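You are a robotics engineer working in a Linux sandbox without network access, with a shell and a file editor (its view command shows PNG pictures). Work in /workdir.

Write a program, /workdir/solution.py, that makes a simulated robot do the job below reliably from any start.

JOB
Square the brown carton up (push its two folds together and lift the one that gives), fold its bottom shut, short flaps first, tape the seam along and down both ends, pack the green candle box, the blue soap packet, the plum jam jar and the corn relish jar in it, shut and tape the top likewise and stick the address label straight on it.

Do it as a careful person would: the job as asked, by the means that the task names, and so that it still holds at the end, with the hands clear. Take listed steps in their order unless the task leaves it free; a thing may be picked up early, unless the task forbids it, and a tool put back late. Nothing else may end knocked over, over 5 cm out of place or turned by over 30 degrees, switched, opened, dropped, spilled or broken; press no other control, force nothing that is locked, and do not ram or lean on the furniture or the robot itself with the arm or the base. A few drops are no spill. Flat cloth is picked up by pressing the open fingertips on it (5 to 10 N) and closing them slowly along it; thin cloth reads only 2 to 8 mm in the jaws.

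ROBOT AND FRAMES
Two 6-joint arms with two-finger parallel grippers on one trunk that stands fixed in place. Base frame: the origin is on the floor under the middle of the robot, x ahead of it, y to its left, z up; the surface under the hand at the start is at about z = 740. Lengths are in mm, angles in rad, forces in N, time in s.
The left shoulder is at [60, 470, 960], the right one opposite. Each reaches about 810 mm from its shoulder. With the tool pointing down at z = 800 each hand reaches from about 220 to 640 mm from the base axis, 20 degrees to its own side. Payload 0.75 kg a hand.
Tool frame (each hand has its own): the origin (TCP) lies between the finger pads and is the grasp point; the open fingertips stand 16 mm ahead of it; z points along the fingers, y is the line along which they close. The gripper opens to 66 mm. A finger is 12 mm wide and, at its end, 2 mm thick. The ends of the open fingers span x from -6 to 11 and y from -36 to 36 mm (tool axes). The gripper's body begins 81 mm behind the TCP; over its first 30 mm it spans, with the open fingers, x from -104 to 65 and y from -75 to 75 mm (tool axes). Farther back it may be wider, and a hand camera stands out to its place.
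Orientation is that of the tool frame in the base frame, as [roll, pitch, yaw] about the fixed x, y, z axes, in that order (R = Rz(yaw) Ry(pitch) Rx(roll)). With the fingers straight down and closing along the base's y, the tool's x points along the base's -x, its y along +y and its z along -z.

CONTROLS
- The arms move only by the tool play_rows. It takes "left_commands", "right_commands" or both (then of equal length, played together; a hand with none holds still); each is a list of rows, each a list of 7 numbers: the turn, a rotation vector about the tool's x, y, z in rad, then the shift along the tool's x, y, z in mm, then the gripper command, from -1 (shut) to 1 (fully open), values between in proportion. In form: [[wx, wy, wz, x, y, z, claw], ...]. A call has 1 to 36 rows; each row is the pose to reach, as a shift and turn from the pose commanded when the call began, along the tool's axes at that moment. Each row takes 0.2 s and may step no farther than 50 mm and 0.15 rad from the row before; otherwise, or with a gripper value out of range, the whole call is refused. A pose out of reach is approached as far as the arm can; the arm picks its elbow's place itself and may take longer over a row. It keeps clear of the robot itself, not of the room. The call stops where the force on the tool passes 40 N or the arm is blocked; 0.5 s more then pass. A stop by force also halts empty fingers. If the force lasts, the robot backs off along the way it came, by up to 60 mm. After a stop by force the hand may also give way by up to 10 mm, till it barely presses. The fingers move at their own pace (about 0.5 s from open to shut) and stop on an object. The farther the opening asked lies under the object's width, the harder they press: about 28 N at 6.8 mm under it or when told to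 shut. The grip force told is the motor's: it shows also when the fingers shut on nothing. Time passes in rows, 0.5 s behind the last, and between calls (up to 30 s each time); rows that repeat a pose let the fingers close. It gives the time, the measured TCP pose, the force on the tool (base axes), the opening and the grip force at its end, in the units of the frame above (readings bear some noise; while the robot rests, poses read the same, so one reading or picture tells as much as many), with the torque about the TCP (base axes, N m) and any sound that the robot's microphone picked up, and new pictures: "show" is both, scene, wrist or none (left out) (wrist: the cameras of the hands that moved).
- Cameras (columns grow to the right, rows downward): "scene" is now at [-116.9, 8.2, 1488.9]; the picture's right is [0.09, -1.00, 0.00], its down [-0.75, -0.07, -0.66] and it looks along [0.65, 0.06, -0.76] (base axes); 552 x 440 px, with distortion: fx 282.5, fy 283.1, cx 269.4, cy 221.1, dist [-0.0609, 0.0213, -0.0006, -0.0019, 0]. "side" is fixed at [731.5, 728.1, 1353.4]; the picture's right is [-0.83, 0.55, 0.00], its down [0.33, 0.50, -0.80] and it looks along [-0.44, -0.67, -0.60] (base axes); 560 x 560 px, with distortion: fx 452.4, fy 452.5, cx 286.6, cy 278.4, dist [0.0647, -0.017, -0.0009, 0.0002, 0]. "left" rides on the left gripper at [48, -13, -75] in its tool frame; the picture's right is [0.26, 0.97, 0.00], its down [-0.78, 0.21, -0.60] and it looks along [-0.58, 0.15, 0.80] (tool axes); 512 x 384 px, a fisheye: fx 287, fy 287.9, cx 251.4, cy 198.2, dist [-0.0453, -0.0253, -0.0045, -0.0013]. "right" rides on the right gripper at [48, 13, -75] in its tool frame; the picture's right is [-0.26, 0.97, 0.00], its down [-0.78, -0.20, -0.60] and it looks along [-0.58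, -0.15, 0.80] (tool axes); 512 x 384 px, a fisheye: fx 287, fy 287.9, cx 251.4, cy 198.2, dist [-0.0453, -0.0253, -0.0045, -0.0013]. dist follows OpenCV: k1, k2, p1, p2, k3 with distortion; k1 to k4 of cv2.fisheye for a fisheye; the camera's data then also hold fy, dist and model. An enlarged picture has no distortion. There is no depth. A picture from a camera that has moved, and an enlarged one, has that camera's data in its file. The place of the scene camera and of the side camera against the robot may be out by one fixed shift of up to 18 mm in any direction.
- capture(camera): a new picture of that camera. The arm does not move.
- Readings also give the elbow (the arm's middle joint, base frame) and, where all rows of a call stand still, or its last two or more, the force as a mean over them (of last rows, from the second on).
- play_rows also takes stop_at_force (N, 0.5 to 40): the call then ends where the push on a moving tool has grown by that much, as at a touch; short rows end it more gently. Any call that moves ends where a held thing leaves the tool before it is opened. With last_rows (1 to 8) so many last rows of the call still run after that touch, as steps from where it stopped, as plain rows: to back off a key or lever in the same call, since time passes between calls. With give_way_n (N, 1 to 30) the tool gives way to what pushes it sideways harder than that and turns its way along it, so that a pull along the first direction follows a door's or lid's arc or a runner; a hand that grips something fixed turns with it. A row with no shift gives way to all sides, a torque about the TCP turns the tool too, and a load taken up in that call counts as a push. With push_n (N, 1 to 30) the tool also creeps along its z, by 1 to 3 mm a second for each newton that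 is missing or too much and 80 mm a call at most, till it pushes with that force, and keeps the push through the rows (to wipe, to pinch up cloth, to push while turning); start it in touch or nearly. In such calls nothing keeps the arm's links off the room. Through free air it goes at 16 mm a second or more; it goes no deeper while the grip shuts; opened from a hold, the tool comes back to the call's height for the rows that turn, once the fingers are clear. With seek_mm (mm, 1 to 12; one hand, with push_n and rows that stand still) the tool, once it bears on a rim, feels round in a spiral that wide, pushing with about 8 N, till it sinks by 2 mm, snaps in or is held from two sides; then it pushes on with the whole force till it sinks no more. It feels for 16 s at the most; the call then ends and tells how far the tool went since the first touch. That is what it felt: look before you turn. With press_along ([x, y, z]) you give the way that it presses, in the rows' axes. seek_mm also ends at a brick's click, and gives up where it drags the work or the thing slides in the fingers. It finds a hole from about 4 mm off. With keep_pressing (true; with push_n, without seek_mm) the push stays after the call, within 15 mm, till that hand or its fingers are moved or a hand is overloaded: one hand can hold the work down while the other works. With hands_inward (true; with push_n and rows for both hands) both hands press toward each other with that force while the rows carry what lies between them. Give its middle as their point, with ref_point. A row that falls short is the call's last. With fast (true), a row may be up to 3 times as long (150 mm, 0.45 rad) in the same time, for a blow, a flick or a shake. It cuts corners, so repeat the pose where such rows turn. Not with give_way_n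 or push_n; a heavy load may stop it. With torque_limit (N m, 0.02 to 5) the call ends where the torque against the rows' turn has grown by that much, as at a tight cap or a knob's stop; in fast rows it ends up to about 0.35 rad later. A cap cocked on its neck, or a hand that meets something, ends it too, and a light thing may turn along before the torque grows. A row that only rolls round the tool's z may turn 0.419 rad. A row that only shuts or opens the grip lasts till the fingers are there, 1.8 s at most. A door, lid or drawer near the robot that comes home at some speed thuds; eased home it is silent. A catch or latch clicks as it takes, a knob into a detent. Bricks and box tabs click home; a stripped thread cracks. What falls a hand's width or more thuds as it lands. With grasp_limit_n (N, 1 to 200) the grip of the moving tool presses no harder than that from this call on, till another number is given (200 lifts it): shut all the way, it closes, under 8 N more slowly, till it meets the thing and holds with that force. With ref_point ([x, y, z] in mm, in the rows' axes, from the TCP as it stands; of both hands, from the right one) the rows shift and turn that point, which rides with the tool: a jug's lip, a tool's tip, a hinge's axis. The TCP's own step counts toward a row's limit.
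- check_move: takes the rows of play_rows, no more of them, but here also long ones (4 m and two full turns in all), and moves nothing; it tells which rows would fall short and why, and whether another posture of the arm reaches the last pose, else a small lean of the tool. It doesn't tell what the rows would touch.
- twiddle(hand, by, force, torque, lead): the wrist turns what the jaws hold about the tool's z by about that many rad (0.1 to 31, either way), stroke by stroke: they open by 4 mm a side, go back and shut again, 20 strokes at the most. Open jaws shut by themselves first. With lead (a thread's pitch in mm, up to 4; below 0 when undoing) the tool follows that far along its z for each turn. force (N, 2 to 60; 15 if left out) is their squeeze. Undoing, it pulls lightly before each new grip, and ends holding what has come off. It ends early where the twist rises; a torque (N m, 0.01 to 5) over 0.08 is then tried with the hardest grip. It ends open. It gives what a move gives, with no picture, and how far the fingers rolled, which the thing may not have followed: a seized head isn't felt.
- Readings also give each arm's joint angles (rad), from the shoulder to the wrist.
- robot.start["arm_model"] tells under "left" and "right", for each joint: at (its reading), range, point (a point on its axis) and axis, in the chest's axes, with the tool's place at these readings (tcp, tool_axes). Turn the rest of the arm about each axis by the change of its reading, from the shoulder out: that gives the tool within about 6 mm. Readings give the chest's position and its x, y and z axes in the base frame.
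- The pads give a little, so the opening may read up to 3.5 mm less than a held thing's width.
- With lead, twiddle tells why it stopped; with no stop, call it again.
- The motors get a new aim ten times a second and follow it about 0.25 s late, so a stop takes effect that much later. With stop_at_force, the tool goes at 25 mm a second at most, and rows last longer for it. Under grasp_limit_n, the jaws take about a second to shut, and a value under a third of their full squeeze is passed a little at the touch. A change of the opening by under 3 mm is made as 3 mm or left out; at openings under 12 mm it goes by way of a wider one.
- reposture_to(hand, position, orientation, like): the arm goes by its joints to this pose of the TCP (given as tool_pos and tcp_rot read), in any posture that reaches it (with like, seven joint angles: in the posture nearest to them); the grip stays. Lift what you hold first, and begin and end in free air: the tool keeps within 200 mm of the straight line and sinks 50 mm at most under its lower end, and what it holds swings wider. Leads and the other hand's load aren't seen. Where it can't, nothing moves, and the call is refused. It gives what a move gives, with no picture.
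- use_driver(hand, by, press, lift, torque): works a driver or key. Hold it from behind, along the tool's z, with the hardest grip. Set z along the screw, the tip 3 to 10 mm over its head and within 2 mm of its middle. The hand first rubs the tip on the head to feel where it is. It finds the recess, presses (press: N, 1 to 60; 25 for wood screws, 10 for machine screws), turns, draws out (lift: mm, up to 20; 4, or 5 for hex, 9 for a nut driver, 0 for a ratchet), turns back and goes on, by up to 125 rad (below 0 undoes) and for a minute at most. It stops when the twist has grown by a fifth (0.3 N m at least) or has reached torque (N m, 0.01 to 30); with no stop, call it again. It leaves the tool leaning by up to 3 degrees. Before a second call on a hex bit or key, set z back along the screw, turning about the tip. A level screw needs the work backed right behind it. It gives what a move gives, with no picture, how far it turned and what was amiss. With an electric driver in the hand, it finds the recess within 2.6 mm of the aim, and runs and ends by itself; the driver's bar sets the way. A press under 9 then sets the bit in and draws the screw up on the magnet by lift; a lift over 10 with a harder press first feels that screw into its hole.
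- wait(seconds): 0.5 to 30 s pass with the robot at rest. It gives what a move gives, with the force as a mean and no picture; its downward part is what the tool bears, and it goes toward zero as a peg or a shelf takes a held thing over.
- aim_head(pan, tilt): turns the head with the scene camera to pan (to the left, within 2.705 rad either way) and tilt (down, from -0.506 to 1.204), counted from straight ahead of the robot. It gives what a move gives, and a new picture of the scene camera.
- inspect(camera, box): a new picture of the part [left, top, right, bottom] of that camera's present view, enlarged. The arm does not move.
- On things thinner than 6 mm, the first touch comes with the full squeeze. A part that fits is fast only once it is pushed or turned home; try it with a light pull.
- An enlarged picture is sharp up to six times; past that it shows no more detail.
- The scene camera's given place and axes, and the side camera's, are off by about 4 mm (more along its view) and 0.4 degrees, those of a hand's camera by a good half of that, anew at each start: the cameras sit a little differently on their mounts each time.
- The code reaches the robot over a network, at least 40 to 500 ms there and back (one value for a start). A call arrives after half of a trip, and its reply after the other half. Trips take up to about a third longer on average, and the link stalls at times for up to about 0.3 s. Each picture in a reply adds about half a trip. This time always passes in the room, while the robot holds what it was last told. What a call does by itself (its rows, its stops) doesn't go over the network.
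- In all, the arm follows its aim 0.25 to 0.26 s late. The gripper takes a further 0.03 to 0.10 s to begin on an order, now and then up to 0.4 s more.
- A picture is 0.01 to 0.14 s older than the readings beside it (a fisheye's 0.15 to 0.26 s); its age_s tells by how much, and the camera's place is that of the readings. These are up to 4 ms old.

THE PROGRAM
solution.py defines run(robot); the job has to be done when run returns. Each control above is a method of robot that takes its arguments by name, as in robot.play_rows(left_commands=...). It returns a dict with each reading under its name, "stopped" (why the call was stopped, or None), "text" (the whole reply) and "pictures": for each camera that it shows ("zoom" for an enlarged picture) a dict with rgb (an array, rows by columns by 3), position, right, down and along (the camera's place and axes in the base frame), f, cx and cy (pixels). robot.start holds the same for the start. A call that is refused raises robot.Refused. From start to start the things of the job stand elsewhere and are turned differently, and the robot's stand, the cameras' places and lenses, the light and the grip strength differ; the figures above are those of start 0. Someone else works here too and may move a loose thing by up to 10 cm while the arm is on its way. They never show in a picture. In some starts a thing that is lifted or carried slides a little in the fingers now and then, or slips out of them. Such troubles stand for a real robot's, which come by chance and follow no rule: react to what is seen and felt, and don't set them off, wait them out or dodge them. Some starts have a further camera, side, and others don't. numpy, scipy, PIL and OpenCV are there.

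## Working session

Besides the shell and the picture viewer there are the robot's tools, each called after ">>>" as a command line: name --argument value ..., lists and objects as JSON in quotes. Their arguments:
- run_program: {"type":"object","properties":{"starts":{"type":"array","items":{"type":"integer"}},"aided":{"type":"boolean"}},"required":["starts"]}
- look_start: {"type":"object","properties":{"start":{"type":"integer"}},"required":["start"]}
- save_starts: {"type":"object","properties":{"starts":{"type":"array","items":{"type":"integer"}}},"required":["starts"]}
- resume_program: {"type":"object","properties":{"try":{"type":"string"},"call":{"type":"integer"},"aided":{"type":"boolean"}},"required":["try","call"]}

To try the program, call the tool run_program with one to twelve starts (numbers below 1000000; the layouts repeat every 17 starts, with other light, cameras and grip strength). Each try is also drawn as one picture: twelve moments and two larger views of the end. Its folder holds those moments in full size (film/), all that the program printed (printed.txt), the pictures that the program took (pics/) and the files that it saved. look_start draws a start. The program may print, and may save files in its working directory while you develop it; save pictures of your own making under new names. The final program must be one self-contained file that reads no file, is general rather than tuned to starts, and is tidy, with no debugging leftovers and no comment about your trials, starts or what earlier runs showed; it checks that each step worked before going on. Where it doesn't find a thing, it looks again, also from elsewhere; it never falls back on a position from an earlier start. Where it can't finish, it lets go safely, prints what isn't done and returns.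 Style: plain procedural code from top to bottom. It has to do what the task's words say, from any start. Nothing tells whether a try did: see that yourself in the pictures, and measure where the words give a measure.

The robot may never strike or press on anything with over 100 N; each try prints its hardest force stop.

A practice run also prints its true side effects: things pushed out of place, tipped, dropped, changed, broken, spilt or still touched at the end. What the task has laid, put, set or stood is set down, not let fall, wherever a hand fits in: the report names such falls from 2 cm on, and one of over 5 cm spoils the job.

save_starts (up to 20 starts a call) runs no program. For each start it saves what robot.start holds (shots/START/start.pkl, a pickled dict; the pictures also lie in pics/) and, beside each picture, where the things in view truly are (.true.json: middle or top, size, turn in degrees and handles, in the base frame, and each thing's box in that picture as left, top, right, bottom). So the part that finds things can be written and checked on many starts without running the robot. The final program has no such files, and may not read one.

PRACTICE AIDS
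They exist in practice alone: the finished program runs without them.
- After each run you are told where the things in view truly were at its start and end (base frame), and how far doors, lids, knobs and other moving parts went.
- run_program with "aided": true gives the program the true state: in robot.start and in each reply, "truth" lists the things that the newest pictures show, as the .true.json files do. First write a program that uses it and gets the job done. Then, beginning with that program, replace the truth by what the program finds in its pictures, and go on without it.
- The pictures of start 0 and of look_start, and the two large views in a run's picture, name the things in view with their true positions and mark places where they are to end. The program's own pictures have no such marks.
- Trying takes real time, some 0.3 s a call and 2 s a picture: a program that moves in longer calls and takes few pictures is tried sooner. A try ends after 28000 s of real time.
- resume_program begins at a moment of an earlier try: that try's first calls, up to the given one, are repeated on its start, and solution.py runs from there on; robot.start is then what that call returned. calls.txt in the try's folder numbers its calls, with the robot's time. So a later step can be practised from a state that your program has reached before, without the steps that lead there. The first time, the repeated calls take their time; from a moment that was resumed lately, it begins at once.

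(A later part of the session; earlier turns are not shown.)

View /workdir/tmp/m.png

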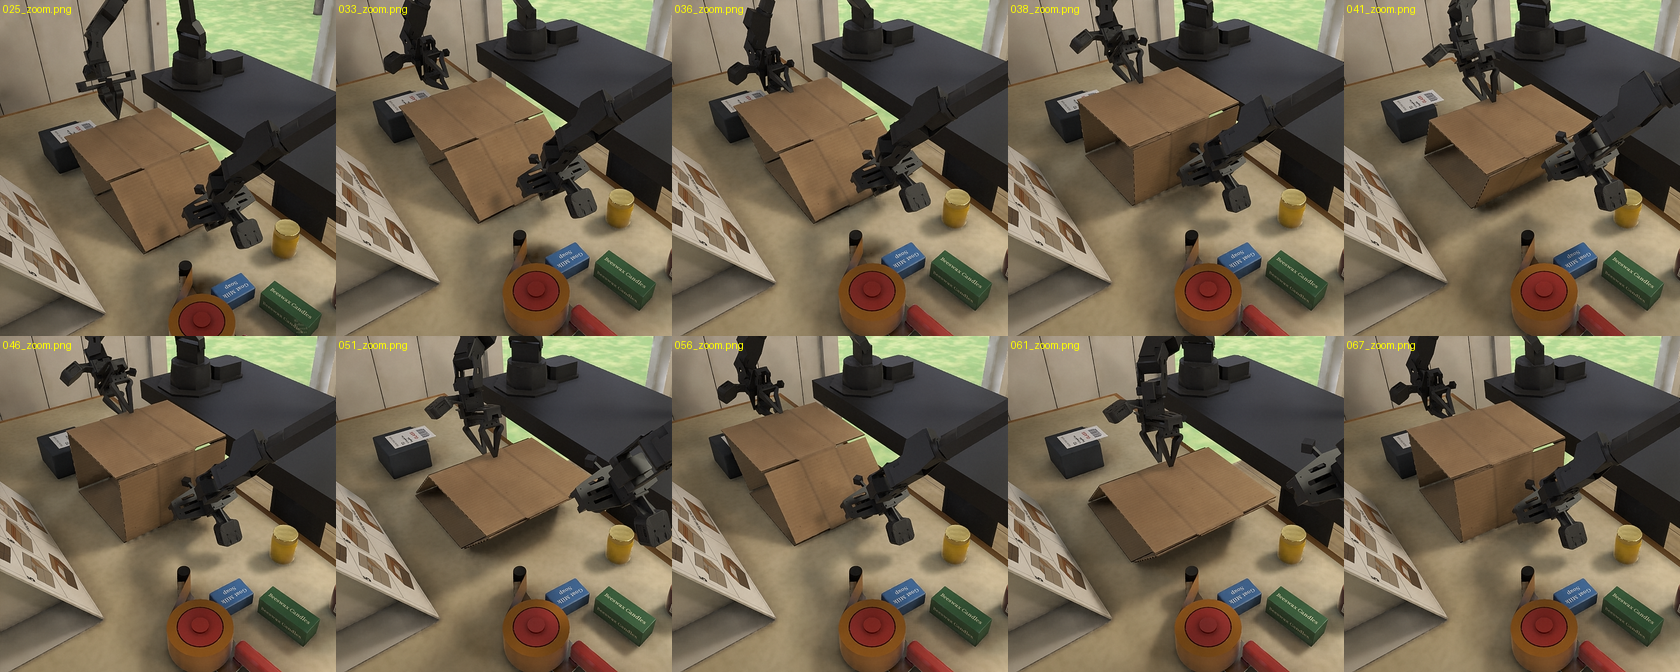

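```bash
cd /workdir && ls && cat lib2.py
```

```text
dry.py
e1.py
job.py
kin.py
lib0.py
lib1.py
lib2.py
mk.py
pics
runs
shots
solution.py
start0
tmp
vis.py
import numpy as np, cv2, time, pickle, base64
from scipy.spatial.transform import Rotation as Rot
np.set_printoptions(precision=1,suppress=True,linewidth=160)
HANDS=('left','right')
SIDE={'left':1.0,'right':-1.0}
X,Y,Z=np.eye(3)
LIMITS=np.array([[-3.0,3.0],[-1.78,1.19],[0.07,3.07],[-3.0,3.0],[-1.80,2.16],[-3.0,3.0]])
UPPER=np.hypot(59.55,300.0); CRANK=np.arctan2(59.55,300.0)
S={}; ARM={}; W={}
class Trouble(Exception): pass
def unit(v):
    v=np.asarray(v,float); return v/np.linalg.norm(v)
def turn(axis,deg): return Rot.from_rotvec(unit(axis)*np.radians(deg)).as_matrix()
def rpy(r): return Rot.from_euler('xyz',r).as_matrix()
def axes(z,y):
    z=unit(z); y=np.asarray(y,float); y=unit(y-z*(y@z)); return np.column_stack([np.cross(y,z),y,z])
def axes_x(z,x): return axes(z,np.cross(z,x))
def Rz(a): c,s=np.cos(a),np.sin(a); return np.array([[c,-s,0],[s,c,0],[0,0,1.]])
def Ry(a): c,s=np.cos(a),np.sin(a); return np.array([[c,0,s],[0,1.,0],[-s,0,c]])
def sind(a): return np.sin(np.radians(a))
def cosd(a): return np.cos(np.radians(a))
def shoulder(h): return np.array([60.0,470.0*SIDE[h],960.0])
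def fk(h,q):
    s=-SIDE[h]; A=Rz(s*q[0]); F=A@Ry(q[1]+q[2]); R=F@Rz(s*q[3])@Ry(q[4])@Rz(s*q[5])
    return shoulder(h)+A@Ry(q[1])@[59.55,0,300.0]+300.0*F[:,2]+199.7*R[:,2],R
def ik_all(h,p,R):
    s=-SIDE[h]; w=p-199.7*R[:,2]-shoulder(h); d=np.linalg.norm(w)
    if d>UPPER+299.0 or d<60: return []
    az=np.arctan2(w[1],w[0]); pitch=np.arctan2(np.hypot(w[0],w[1]),w[2])
    a=np.arccos((UPPER**2+d*d-300.0**2)/(2*UPPER*d)); b=np.arccos((300.0**2+d*d-UPPER**2)/(600.0*d))
    q1=pitch-a-CRANK; q2=pitch+b-q1
    W=(Rz(az)@Ry(q1+q2)).T@R; out=[]
    for sg in (1,-1):
        q4=sg*np.arccos(np.clip(W[2,2],-1,1))
        out.append(np.array([s*az,q1,q2,s*np.arctan2(sg*W[1,2],sg*W[0,2]),q4,s*np.arctan2(sg*W[2,1],-sg*W[2,0])]))
    return out
def margin(q): return min((q-LIMITS[:,0]).min(),(LIMITS[:,1]-q).min())
def ik(h,p,R,near):
    c=[q for q in ik_all(h,np.asarray(p,float),R) if margin(q)>0]
    return min(c,key=lambda q:np.abs(q-near).sum()) if c else None
def joints(h): return np.delete(np.array(S['r'][h+'_joint angles'],float),2)
def pose(h): return np.array(S['r'][h+'_tool_pos'],float),rpy(S['r'][h+'_tcp_rot'])
def force(h): return np.array(S['r'][h+'_contact_force'],float)
def gap(h): return S['r'][h+'_finger_gap']
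def angle(A,B): return np.linalg.norm(Rot.from_matrix(A.T@B).as_rotvec())
def aim(h): return ARM[h]['aim']
def play_of(q):
    r=UPPER*np.sin(q[1]+CRANK)+300*np.sin(q[1]+q[2])
    return np.array([4,11+0.021*r,9.5,4,6,4])/1000, np.array([0,0.07*(r-235),0,0,3,0])/1000
def adopt(h):
    """The commanded pose is the measured one."""
    a=ARM[h]; p,R=pose(h); a['cmd']=(p,R); a['aim']=[p,R,a['aim'][2]]
    q=ik(h,p,R,joints(h)); q=joints(h) if q is None else q
    w,sag=play_of(q); a['q']=q; a['target']=q+a['bias']; a['slack']=np.clip((sag-a['bias'])/w,-1,1)
def init(robot,anchor=False):
    S['robot']=robot; S['r']=robot.start
    for h in HANDS:
        ARM[h]={'aim':[None,None,1.0 if gap(h)>60 else -1.0],'bias':np.zeros(6)}
        adopt(h)
    if 'SAVED' in globals():
        a,w=pickle.loads(base64.b64decode(SAVED)); ARM.update(a); W.update(w)
    keep()
def keep():
    with open('state.pkl','ab') as f: pickle.dump((S['r']['time'],pickle.dumps((ARM,W))),f)
def reanchor(h):
    p,R=pose(h)
    S['r']=S['robot'].reposture_to(hand=h,position=[float(v) for v in p],orientation=[float(v) for v in S['r'][h+'_tcp_rot']],like=S['r'][h+'_joint angles'])
    adopt(h)
    if not any('measured one' in l for l in extra(S['r'])): ARM[h]['cmd']=(p,R)
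def extra(r):
    return [l for l in r['text'].split('\n') if not l.startswith(('time','left_','right_','chest','head pan','left joints','right joints','stops so far'))]
def show(tag='',hands=HANDS):
    r=S['r']
    for h in hands:
        p,R=pose(h)
        print(f"{tag} {h[0]} t={r['time']} p={p} e={p-aim(h)[0]} ae={np.degrees(angle(R,aim(h)[1])):.1f} F={force(h)} gap={gap(h)}/{r[h+'_finger_force']}")
    if extra(r): print('    ',[l[:110] for l in extra(r)[:1]])
def blend(a,b,t):
    return [a[0]+(b[0]-a[0])*t,a[1]@Rot.from_rotvec(Rot.from_matrix(a[1].T@b[1]).as_rotvec()*t).as_matrix(),b[2]]
def divide(seqs,step,ang):
    n=len(next(iter(seqs.values()))); out={h:[] for h in seqs}
    for i in range(1,n):
        m=int(max(1,*[np.ceil(max(np.linalg.norm(s[i][0]-s[i-1][0])/step,angle(s[i][1],s[i-1][1])/ang)-1e-6) for s in seqs.values()]))
        for h,s in seqs.items(): out[h]+=[blend(s[i-1],s[i],(j+1)/m) for j in range(m)]
    return out
def play(keys,step=25.0,ang=0.11,**kw):
    """keys: {hand: [(p,R,grip), ...]}; None keeps the last value."""
    full={}
    for h in keys:
        seq=[aim(h)]
        for k in keys[h]:
            k=list(k)+[None]*(3-len(k))
            seq.append([seq[-1][i] if k[i] is None else (np.asarray(k[i],float) if i<2 else k[i]) for i in range(3)])
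        full[h]=seq
    n=max(len(s) for s in full.values())
    for h in full: full[h]+=[full[h][-1]]*(n-len(full[h]))
    want=divide(full,step,ang); cmds={}; new={}
    for h in want:
        a=dict(ARM[h]); cmds[h]=[[*a['cmd'],a['aim'][2]]]
        for p,R,g in want[h]:
            q=ik(h,p,R,a['q'])
            if q is None or np.abs(q-a['q']).max()>0.7: raise Trouble(f'{h} hand cannot reach {p} z={R[:,2].round(2).tolist()} from {a["q"].round(2).tolist()} {None if q is None else q.round(2).tolist()}')
            t=q+a['bias']; a['slack']=np.clip(a['slack']+(t-a['target'])/0.001,-1,1); a['target']=t; a['q']=q
            w,sag=play_of(q); cmds[h].append([*fk(h,t+w*a['slack']-sag),g])
        a['aim']=want[h][-1]; new[h]=a
    path=divide(cmds,49.0,0.148)
    N=len(next(iter(path.values()))); size=int(np.ceil(N/np.ceil(N/36)))
    pic=kw.pop('show',None)
    for h in new: ARM[h]=new[h]
    for i in range(0,N,size):
        args=dict(kw)
        if pic and i+size>=N: args['show']=pic
        for h in path:
            p0,R0=ARM[h]['cmd']
            args[h+'_commands']=[[float(v) for v in (*Rot.from_matrix(R0.T@R).as_rotvec(),*(R0.T@(p-p0)),g)] for p,R,g in path[h][i:i+size]]
        r=S['r']=S['robot'].play_rows(**args)
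        for h in path:
            ARM[h]['cmd']=tuple(path[h][i:i+size][-1][:2])
            if r['stopped'] and "row's line" in r['stopped']:
                k=i+int(r['stopped'].split('row ')[1].split()[0].strip(':'))-1
                a,b=(path[h][k-1] if k else cmds[h][0]),path[h][k]
                d=b[0]-a[0]; t=(pose(h)[0]-a[0])@d/max(d@d,1e-6)
                slack=ARM[h]['slack']; adopt(h); ARM[h]['cmd']=(a[0]+t*d,blend(a,b,np.clip(t,0,1))[1])
            elif r['stopped'] or 'push_n' in kw or 'give_way_n' in kw or h+' hand out of reach' in r['text']: adopt(h)
        if r['stopped'] or 'out of reach' in r['text']: print('!!',r['time'],[l[:260] for l in extra(r)[:2]])
        if r['stopped']: break
    keep()
    return r
def go(h,p=None,R=None,g=None,**kw): return play({h:[(p,R,g)]},**kw)
def settle(hands,tol=1.2,n=3):
    for _ in range(n):
        todo=[h for h in hands if np.linalg.norm(pose(h)[0]-aim(h)[0])>tol or angle(pose(h)[1],aim(h)[1])>0.02]
        if not todo: return
        for h in todo:
            q=ik(h,*pose(h),joints(h)); q=joints(h) if q is None else q
            e=ARM[h]['q']-q; e[np.abs(e)<0.0015]=0
            ARM[h]['bias']=np.clip(ARM[h]['bias']+0.8*e,-0.04,0.04)
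        play({h:[(None,)] for h in todo})
def joint_keys(h,p,R,g=None,near=None):
    q0=ARM[h]['q']; q1=ik(h,p,R,q0 if near is None else near)
    if q1 is None: raise Trouble(f'no ik {h} {p} {R}')
    n=int(np.ceil(np.abs(q1-q0).max()/0.08))+1
    return [(*fk(h,q0+(q1-q0)*(i+1)/n),g) for i in range(n)]
def swing(h,p,R,g=None,near=None,**kw):
    kw.setdefault('step',45); kw.setdefault('ang',0.14)
    return play({h:joint_keys(h,p,R,g,near)},**kw)
def proj(pic,P):
    d=np.asarray(P,float)-pic['position']; x,y,z=d@pic['right'],d@pic['down'],d@pic['along']
    if pic.get('model')=='fisheye':
        r=np.hypot(x,y); t=np.arctan2(r,z); k=pic['dist']; td=t*(1+k[0]*t**2+k[1]*t**4+k[2]*t**6+k[3]*t**8)
        return np.array([pic['cx']+pic['f']*td*x/r,pic['cy']+pic['fy']*td*y/r])
    return np.array([pic['cx']+pic['f']*x/z,pic['cy']+pic.get('fy',pic['f'])*y/z])
def zoom(cam,P,w,pic=None):
    pic=pic or S['robot'].start['pictures'].get(cam) or S['robot'].capture(camera=cam)['pictures'][cam]
    u=proj(pic,P); H,W=pic['rgb'].shape[:2]; k=H/W
    return S['robot'].inspect(camera=cam,box=[int(max(0,u[0]-w)),int(max(0,u[1]-w*k)),int(min(W-1,u[0]+w)),int(min(H-1,u[1]+w*k))])
def truth(r): return {t['name']:t for t in r.get('truth',[])}
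def carton_truth(r,tag=''):
    T=truth(r); s=''
    for n,t in sorted(T.items()):
        if n=='brown carton': s=f"c={t['centre']} yaw={t['yaw']} tilt={t['tilt']} z={t['foot_top_z']} "+s
        elif n.startswith('brown carton') and 'now' in t: s+=' '+''.join(w[0] for w in n.split()[2:])+f"={t['now']:.0f}"
    print(tag,'TRUTH',s)
def tip(P,R): return P-16*R[:,2]
def lag(h,d): return (aim(h)[0]-pose(h)[0])@d
def feel(hands,d,reach,step=3.0,limit=2.5):
    """Step along d till each hand trails its aim by limit more than at first."""
    base={h:lag(h,d) for h in hands}; todo=list(hands); out={}
    for i in range(int(reach/step)):
        play({h:[(aim(h)[0]+step*d,)] for h in todo})
        for h in list(todo):

            if lag(h,d)-base[h]>limit: todo.remove(h); out[h]=pose(h)
        if not todo: return out
    raise Trouble('nothing felt')
def edge(P,R): return P-R@[11,0,16]
def thing(r,name,tag=''):
    t=truth(r).get(name)
    print(tag,name,None if t is None else {k:t[k] for k in ('centre','yaw','tilt','foot_top_z','handles') if k in t})
    return t
ROLLER=np.array([141,-50.5,0.]); GRIP=np.array([-50,-17,-4.]); RT=np.diag([-1.,1,-1])
_c=np.array([[cosd(a),sind(a),0] for a in range(0,360,10)])
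HULL=np.vstack([ROLLER+12*_c+[0,0,z] for z in (-28,26)]+[[32,8,z]+54*_c for z in (-24,24)]+[[[-35,-35,-29],[-35,10,-29]]])
def gunR(psi,th,rho): return turn(Z,psi)@turn(Y,th)@turn(X,rho)
def gun_key(P,G,g=None): return (P+G@(GRIP-ROLLER),G@RT,g)
def on_nose(P,G,dz=0):
    P=P.copy(); P[2]=740+dz-((HULL-ROLLER)@G.T)[:,2].min(); return gun_key(P,G)
def gun_truth(r,tag=''):
    t=truth(r).get('red tape gun')
    if t is None: print(tag,'no gun'); return
    p,R=pose('left'); G=R@RT
    print(tag,'gun in hand: centre',G.T@(np.array(t['centre'])-p)+GRIP,'handle',G.T@(np.array(t['handles'][0])-p)+GRIP-[-93.3,-17.2,0],t['tilt'],t['foot_top_z'],'gap',gap('left'),'Tq',(G.T@S['r']['left_wrist_torque']).round(2).tolist())
TIP=np.array([5,0,16.])
def at(P,R,g=None): return (P-R@TIP,R,g)
def leaning(d,deg,flip=1):
    """Fingers down, their tips leaning toward d by deg; the camera's side faces d (flip=-1: away)."""
    return axes_x(-Z*cosd(deg)+d*sind(deg),flip*(d*cosd(deg)+Z*sind(deg)))
def swing2(goals,**kw):
    q0={h:ARM[h]['q'] for h in goals}; q1={}
    for h,k in goals.items():
        q1[h]=ik(h,k[0],k[1],k[3] if len(k)>3 else q0[h])
        if q1[h] is None: raise Trouble(f'no ik {h} {k[0]} {k[1]}')
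    n=int(np.ceil(max(np.abs(q1[h]-q0[h]).max() for h in goals)/0.08))+1
    kw.setdefault('step',45); kw.setdefault('ang',0.14)
    return play({h:[(*fk(h,q0[h]+(q1[h]-q0[h])*(i+1)/n),goals[h][2]) for i in range(n)] for h in goals},**kw)
def look(P,w=150,tag='',cam='side'):
    r=zoom(cam,P,w,W.get(cam)); carton_truth(r,tag)
    T=truth(r); print('     ',{n[13:]:t['centre'] for n,t in T.items() if n.endswith('wall')})
    return r
```

```bash
cd /workdir && cat job.py && echo ------- && cat e1.py && echo ------- && cat mk.py && echo ---- && cat dry.py && cat vis.py
```

```text
def square():
    c,u=W['c'],W['u']; a=np.cross(u,Z)
    L=c+121*u-15*a; Rr=c-291*u-15*a; L[2]=Rr[2]=740
    RL=leaning(-u,22); RR=leaning(u,22)
    play({'left':[(edge(L+10*u+Z*150,RL),RL,-1),(edge(L+10*u+Z*10,RL),)],'right':[(edge(Rr-10*u+Z*150,RR),RR,-1),(edge(Rr-10*u+Z*10,RR),)]},step=35)
    settle(HANDS)
    f=feel(HANDS,-Z,30)
    for h,P in (('left',L),('right',Rr)):
        p,R=f[h]; P[2]=(p+R@[11,0,16])[2]
    play({'left':[(edge(L+10*u-Z*.5,RL),RL)],'right':[(edge(Rr-10*u+Z*5.5,RR),RR)]})
    d=14
    play({'left':[(edge(L-d*u-Z*.5,RL),RL)],'right':[(edge(Rr+d*u+Z*5.5,RR),RR)]},step=5); show(f'd={d}')
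    def keys(t):
        s=170*(1-cosd(t)); k=np.clip((t-55)/45,0,1)
        RL=leaning(-u,22+17*k); dd=d-4*min(1,t/45)
        return (edge(L-(dd+0.5*s)*u+Z*(-0.5+2.7*k+1.5*min(1,t/30)),RL),RL),(edge(Rr+(dd+0.5*s)*u+Z*(170*sind(t)-0.4),RR),RR)
    K=[keys(t) for t in np.linspace(2,96,25)[1:]]
    play({'left':[k[0] for k in K],'right':[k[1] for k in K]},step=14); show('arc')
    W['c']=c-95*u; look(W['c']+Z*50)
    play({'left':[(aim('left')[0]+u*20+Z*10,),(aim('left')[0]+u*25+Z*100,)],'right':[(aim('right')[0]-u*50+Z*10,),(aim('right')[0]-u*130+Z*20,)]},step=14)
    T=truth(look(W['c']+Z*50)); W['c']=np.array(T['brown carton']['centre'])
    yaw=np.radians(T['brown carton']['yaw']); W['u']=-np.array([np.cos(yaw),np.sin(yaw),0]); W['angle']=T['brown carton left wall']['now']
def clamp_keys(C,u,half,tilt,roll,flip=1):
    out={}
    for h in HANDS:
        s=SIDE[h]; R=turn(u,roll)@leaning(-s*u,90-tilt,-flip); out[h]=at(C+s*half*u,R,1)
    return out
def both(seq,**kw): return play({h:[k[h] for k in seq] for h in HANDS},**kw)
def stand_up():
    u=W['u']; C=W['c']-85*cosd(W['angle'])*u; C[2]=825
    swing2(clamp_keys(C+Z*60,u,160,30,0)); both([clamp_keys(C,u,135,30,0)]); settle(HANDS); show('beside')
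    both([clamp_keys(C,u,108,30,0)],step=6); show('clamp'); look(C)
    both([clamp_keys(C+Z*60,u,108,20,0),clamp_keys(C+Z*110,u,108,0,0)],step=12); show('lifted'); look(C+Z*100)
    both([clamp_keys(C+Z*110,u,108,0,r) for r in (30,60,90)],step=12); show('rolled'); look(C+Z*100)
    C[2]=875; both([clamp_keys(C,u,108,0,90)],step=8); show('down'); look(C)
    both([clamp_keys(C,u,135,0,90),clamp_keys(C+Z*80,u,160,0,90)],step=15); look(C)
    W['C']=C
-------
def run(robot):
    init(robot)
    T=truth(robot.capture(camera='side')); c=np.array(T['brown carton']['centre']); t0=T['brown carton left wall']['now']
    yaw=np.radians(T['brown carton']['yaw']); u=-np.array([np.cos(yaw),np.sin(yaw),0]); a=np.cross(u,Z)
    L=c+121*u-15*a; L[2]=747.5; B=c-120*u-15*a; B[2]=744
    def vee(t,shift,press=0,d=25,wide=0):
        F=B-shift*u-170*cosd(t)*u+170*sind(t)*Z
        T1=F+d*u+4*Z; T2=F+d*(cosd(t)*u-sind(t)*Z)-4*(sind(t)*u+cosd(t)*Z)
        z=cosd(t/2)*u-sind(t/2)*Z; R=axes_x(z,-a)
        return at((T1+T2)/2+press*z,R,(np.linalg.norm(T1-T2)+wide)/33-1)
    def block(t,shift):
        RL=leaning(-u,22+13*np.clip((t-55)/35,0,1)); P=L-(shift+3)*u
        if t>98: P=P+u*(t-98)*4.5+Z*(t-98)*3.5
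        return (edge(P,RL),RL)
    go('right',aim('right')[0]-u*40+Z*60)
    k=vee(t0,0,-50,wide=20); swing('right',*k); settle(['right']); look(c,200)
    play({'left':[block(t0,0)],'right':[vee(t0,0,0,wide=20),vee(t0,0,2)]},step=12); show('vee'); look(c,200)
    ts=np.linspace(t0,98,14); play({'left':[block(t,(t-t0)) for t in ts],'right':[vee(t,(t-t0),4) for t in ts]},step=14); show('98'); look(c,200)
    sh=98-t0; first=True
    for top in (120,140,160):
        ts=np.linspace(98,top,8); play({'left':[block(max(t,120 if not first else 0),sh) for t in ts],'right':[vee(t,sh,5) for t in ts]},step=12); show(f'top {top}'); look(c,200)
        ts=np.linspace(top,98,8); play({'right':[vee(t,sh,4) for t in ts]},step=12); 
        play({'left':[block(t,sh) for t in (120,110,98)]},step=25)
        play({'right':[vee(t,sh,-6) for t in np.linspace(98,45,8)]},step=14); show('free'); look(c,200)
        ts=np.linspace(45,98,8); play({'right':[vee(t,sh,-6 if t<55 else 2) for t in ts]+[vee(98,sh,4)]},step=14)
-------
import sys,pickle,base64,glob
src=open('lib2.py').read()+open(sys.argv[1]).read()
if len(sys.argv)>2:
    d=glob.glob(f'runs/{int(sys.argv[2]):03d}_*')[0]; t=[float(l.split()[1]) for l in open(d+'/calls.txt') if l.split()[0]==sys.argv[3]][0]
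    f=open(d+'/state.pkl','rb'); best=None
    while True:
        try: s=pickle.load(f)
        except EOFError: break
        if s[0]<=t+0.06: best=s
    print(d,'state of',best[0],'for',t); src+=f"\nSAVED={base64.b64encode(best[1])!r}\n"
open('solution.py','w').write(src)
----
"""Kinematics-only stand-in for the robot: python3 dry.py START [file]"""
import sys,pickle,json,glob,runpy,copy,numpy as np
from scipy.spatial.transform import Rotation as Rot
import lib2 as K
class Fake:
    class Refused(Exception): pass
    def __init__(s,n):
        s.start=pickle.load(open(f'shots/{n}/start.pkl','rb')); T={}
        for f in glob.glob(f'shots/{n}/pics/*.true.json'):
            for t in json.load(open(f))['things']: T[t['name']]=t
        s.start['truth']=list(T.values()); s.r=dict(s.start); s.calls=0; s.log=[]
        s.cmd={h:(np.array(s.r[h+'_tool_pos']),K.rpy(s.r[h+'_tcp_rot'])) for h in K.HANDS}
        s.q={h:np.delete(np.array(s.r[h+'_joint angles']),2) for h in K.HANDS}
        s.slack={h:np.zeros(6) for h in K.HANDS}; s.qc={h:s.q[h].copy() for h in K.HANDS}
    def out(s,dt=0.1):
        s.calls+=1; s.r=dict(s.r); s.r['time']=round(s.r['time']+dt,1); s.r['stopped']=None; s.r['text']=''; return s.r
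    def play_rows(s,**kw):
        r=s.out(0)
        for h in K.HANDS:
            rows=kw.get(h+'_commands')
            if not rows: continue
            assert len(rows)<=36
            p0,R0=s.cmd[h]
            for row in rows:
                p=p0+R0@row[3:6]; R=R0@Rot.from_rotvec(row[:3]).as_matrix()
                q=K.ik(h,p,R,s.qc[h])
                if q is None: print('DRY: out of reach',h,p); continue
                if np.abs(q-s.qc[h]).max()>0.5: print('DRY: jump',h,p,(q-s.qc[h]).round(2).tolist())
                s.qc[h]=q; w,sag=K.play_of(q); s.q[h]=np.clip(s.q[h],q+sag-w,q+sag+w); s.log.append((h,s.q[h].copy()))
            s.cmd[h]=(p,R); pm,Rm=K.fk(h,s.q[h])
            if pm[2]<757: pm[2]=757
            r[h+'_tool_pos']=pm.tolist(); r[h+'_tcp_rot']=Rot.from_matrix(Rm).as_euler('xyz').tolist()
            r[h+'_joint angles']=np.insert(s.q[h],2,0).tolist(); r[h+'_finger_gap']=max(33*(1+rows[-1][6]),0); n=len(rows)
        r['time']=round(r['time']+0.2*n+0.6,1)
        return r
    def wait(s,seconds): return s.out(seconds)
    def capture(s,camera): return s.out()
    def inspect(s,camera,box):
        r=s.out(); r['pictures']=dict(r['pictures'],zoom=r['pictures'][camera]); return r
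    def aim_head(s,pan,tilt): return s.out()
if __name__=='__main__':
    R=Fake(int(sys.argv[1])); runpy.run_path(sys.argv[2] if len(sys.argv)>2 else 'solution.py')['run'](R); print('DRY done',R.calls,'calls',R.r['time'],'s')
import numpy as np, cv2, json
from PIL import Image
def load(f):
    j=json.load(open(f.replace('.png','.json'))); j={k:(np.array(v) if isinstance(v,list) else v) for k,v in j.items()}
    j['rgb']=np.array(Image.open(f).convert('RGB')); return j
def project(pic,P):
    d=np.asarray(P,float)-pic['position']; x,y,z=d@pic['right'],d@pic['down'],d@pic['along']
    k=pic.get('dist'); fy=pic.get('fy',pic['f'])
    if pic.get('model')=='fisheye':
        r=np.hypot(x,y)+1e-9; t=np.arctan2(r,z); s=t*(1+k[0]*t**2+k[1]*t**4+k[2]*t**6+k[3]*t**8)/r; a,b=x*s,y*s
    else:
        z=np.maximum(z,1e-3); a,b=x/z,y/z
        if k is not None:
            r=a*a+b*b; s=1+k[0]*r+k[1]*r*r+k[4]*r**3
            a,b=a*s+2*k[2]*a*b+k[3]*(r+2*a*a),b*s+k[2]*(r+2*b*b)+2*k[3]*a*b
    return np.stack([pic['cx']+pic['f']*a,pic['cy']+fy*b],-1)
def ortho(pic,O,ex,ey,xs,ys):
    P=O+xs[None,:,None]*ex+ys[:,None,None]*ey; u=project(pic,P).astype(np.float32)
    return cv2.remap(pic['rgb'],u[...,0],u[...,1],cv2.INTER_CUBIC)
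def grid(im,xs,ys,step=20):
    im=im.copy()
    for v in range(int(np.ceil(xs.min()/step))*step,int(xs.max())+1,step):
        i=int(np.argmin(abs(xs-v))); im[::3,i]=(0,255,255); cv2.putText(im,str(v),(i+2,10),0,0.35,(0,0,255))
    for v in range(int(np.ceil(ys.min()/step))*step,int(ys.max())+1,step):
        i=int(np.argmin(abs(ys-v))); im[i,::3]=(0,255,255); cv2.putText(im,str(v),(2,i-2),0,0.35,(0,0,255))
    return im
```

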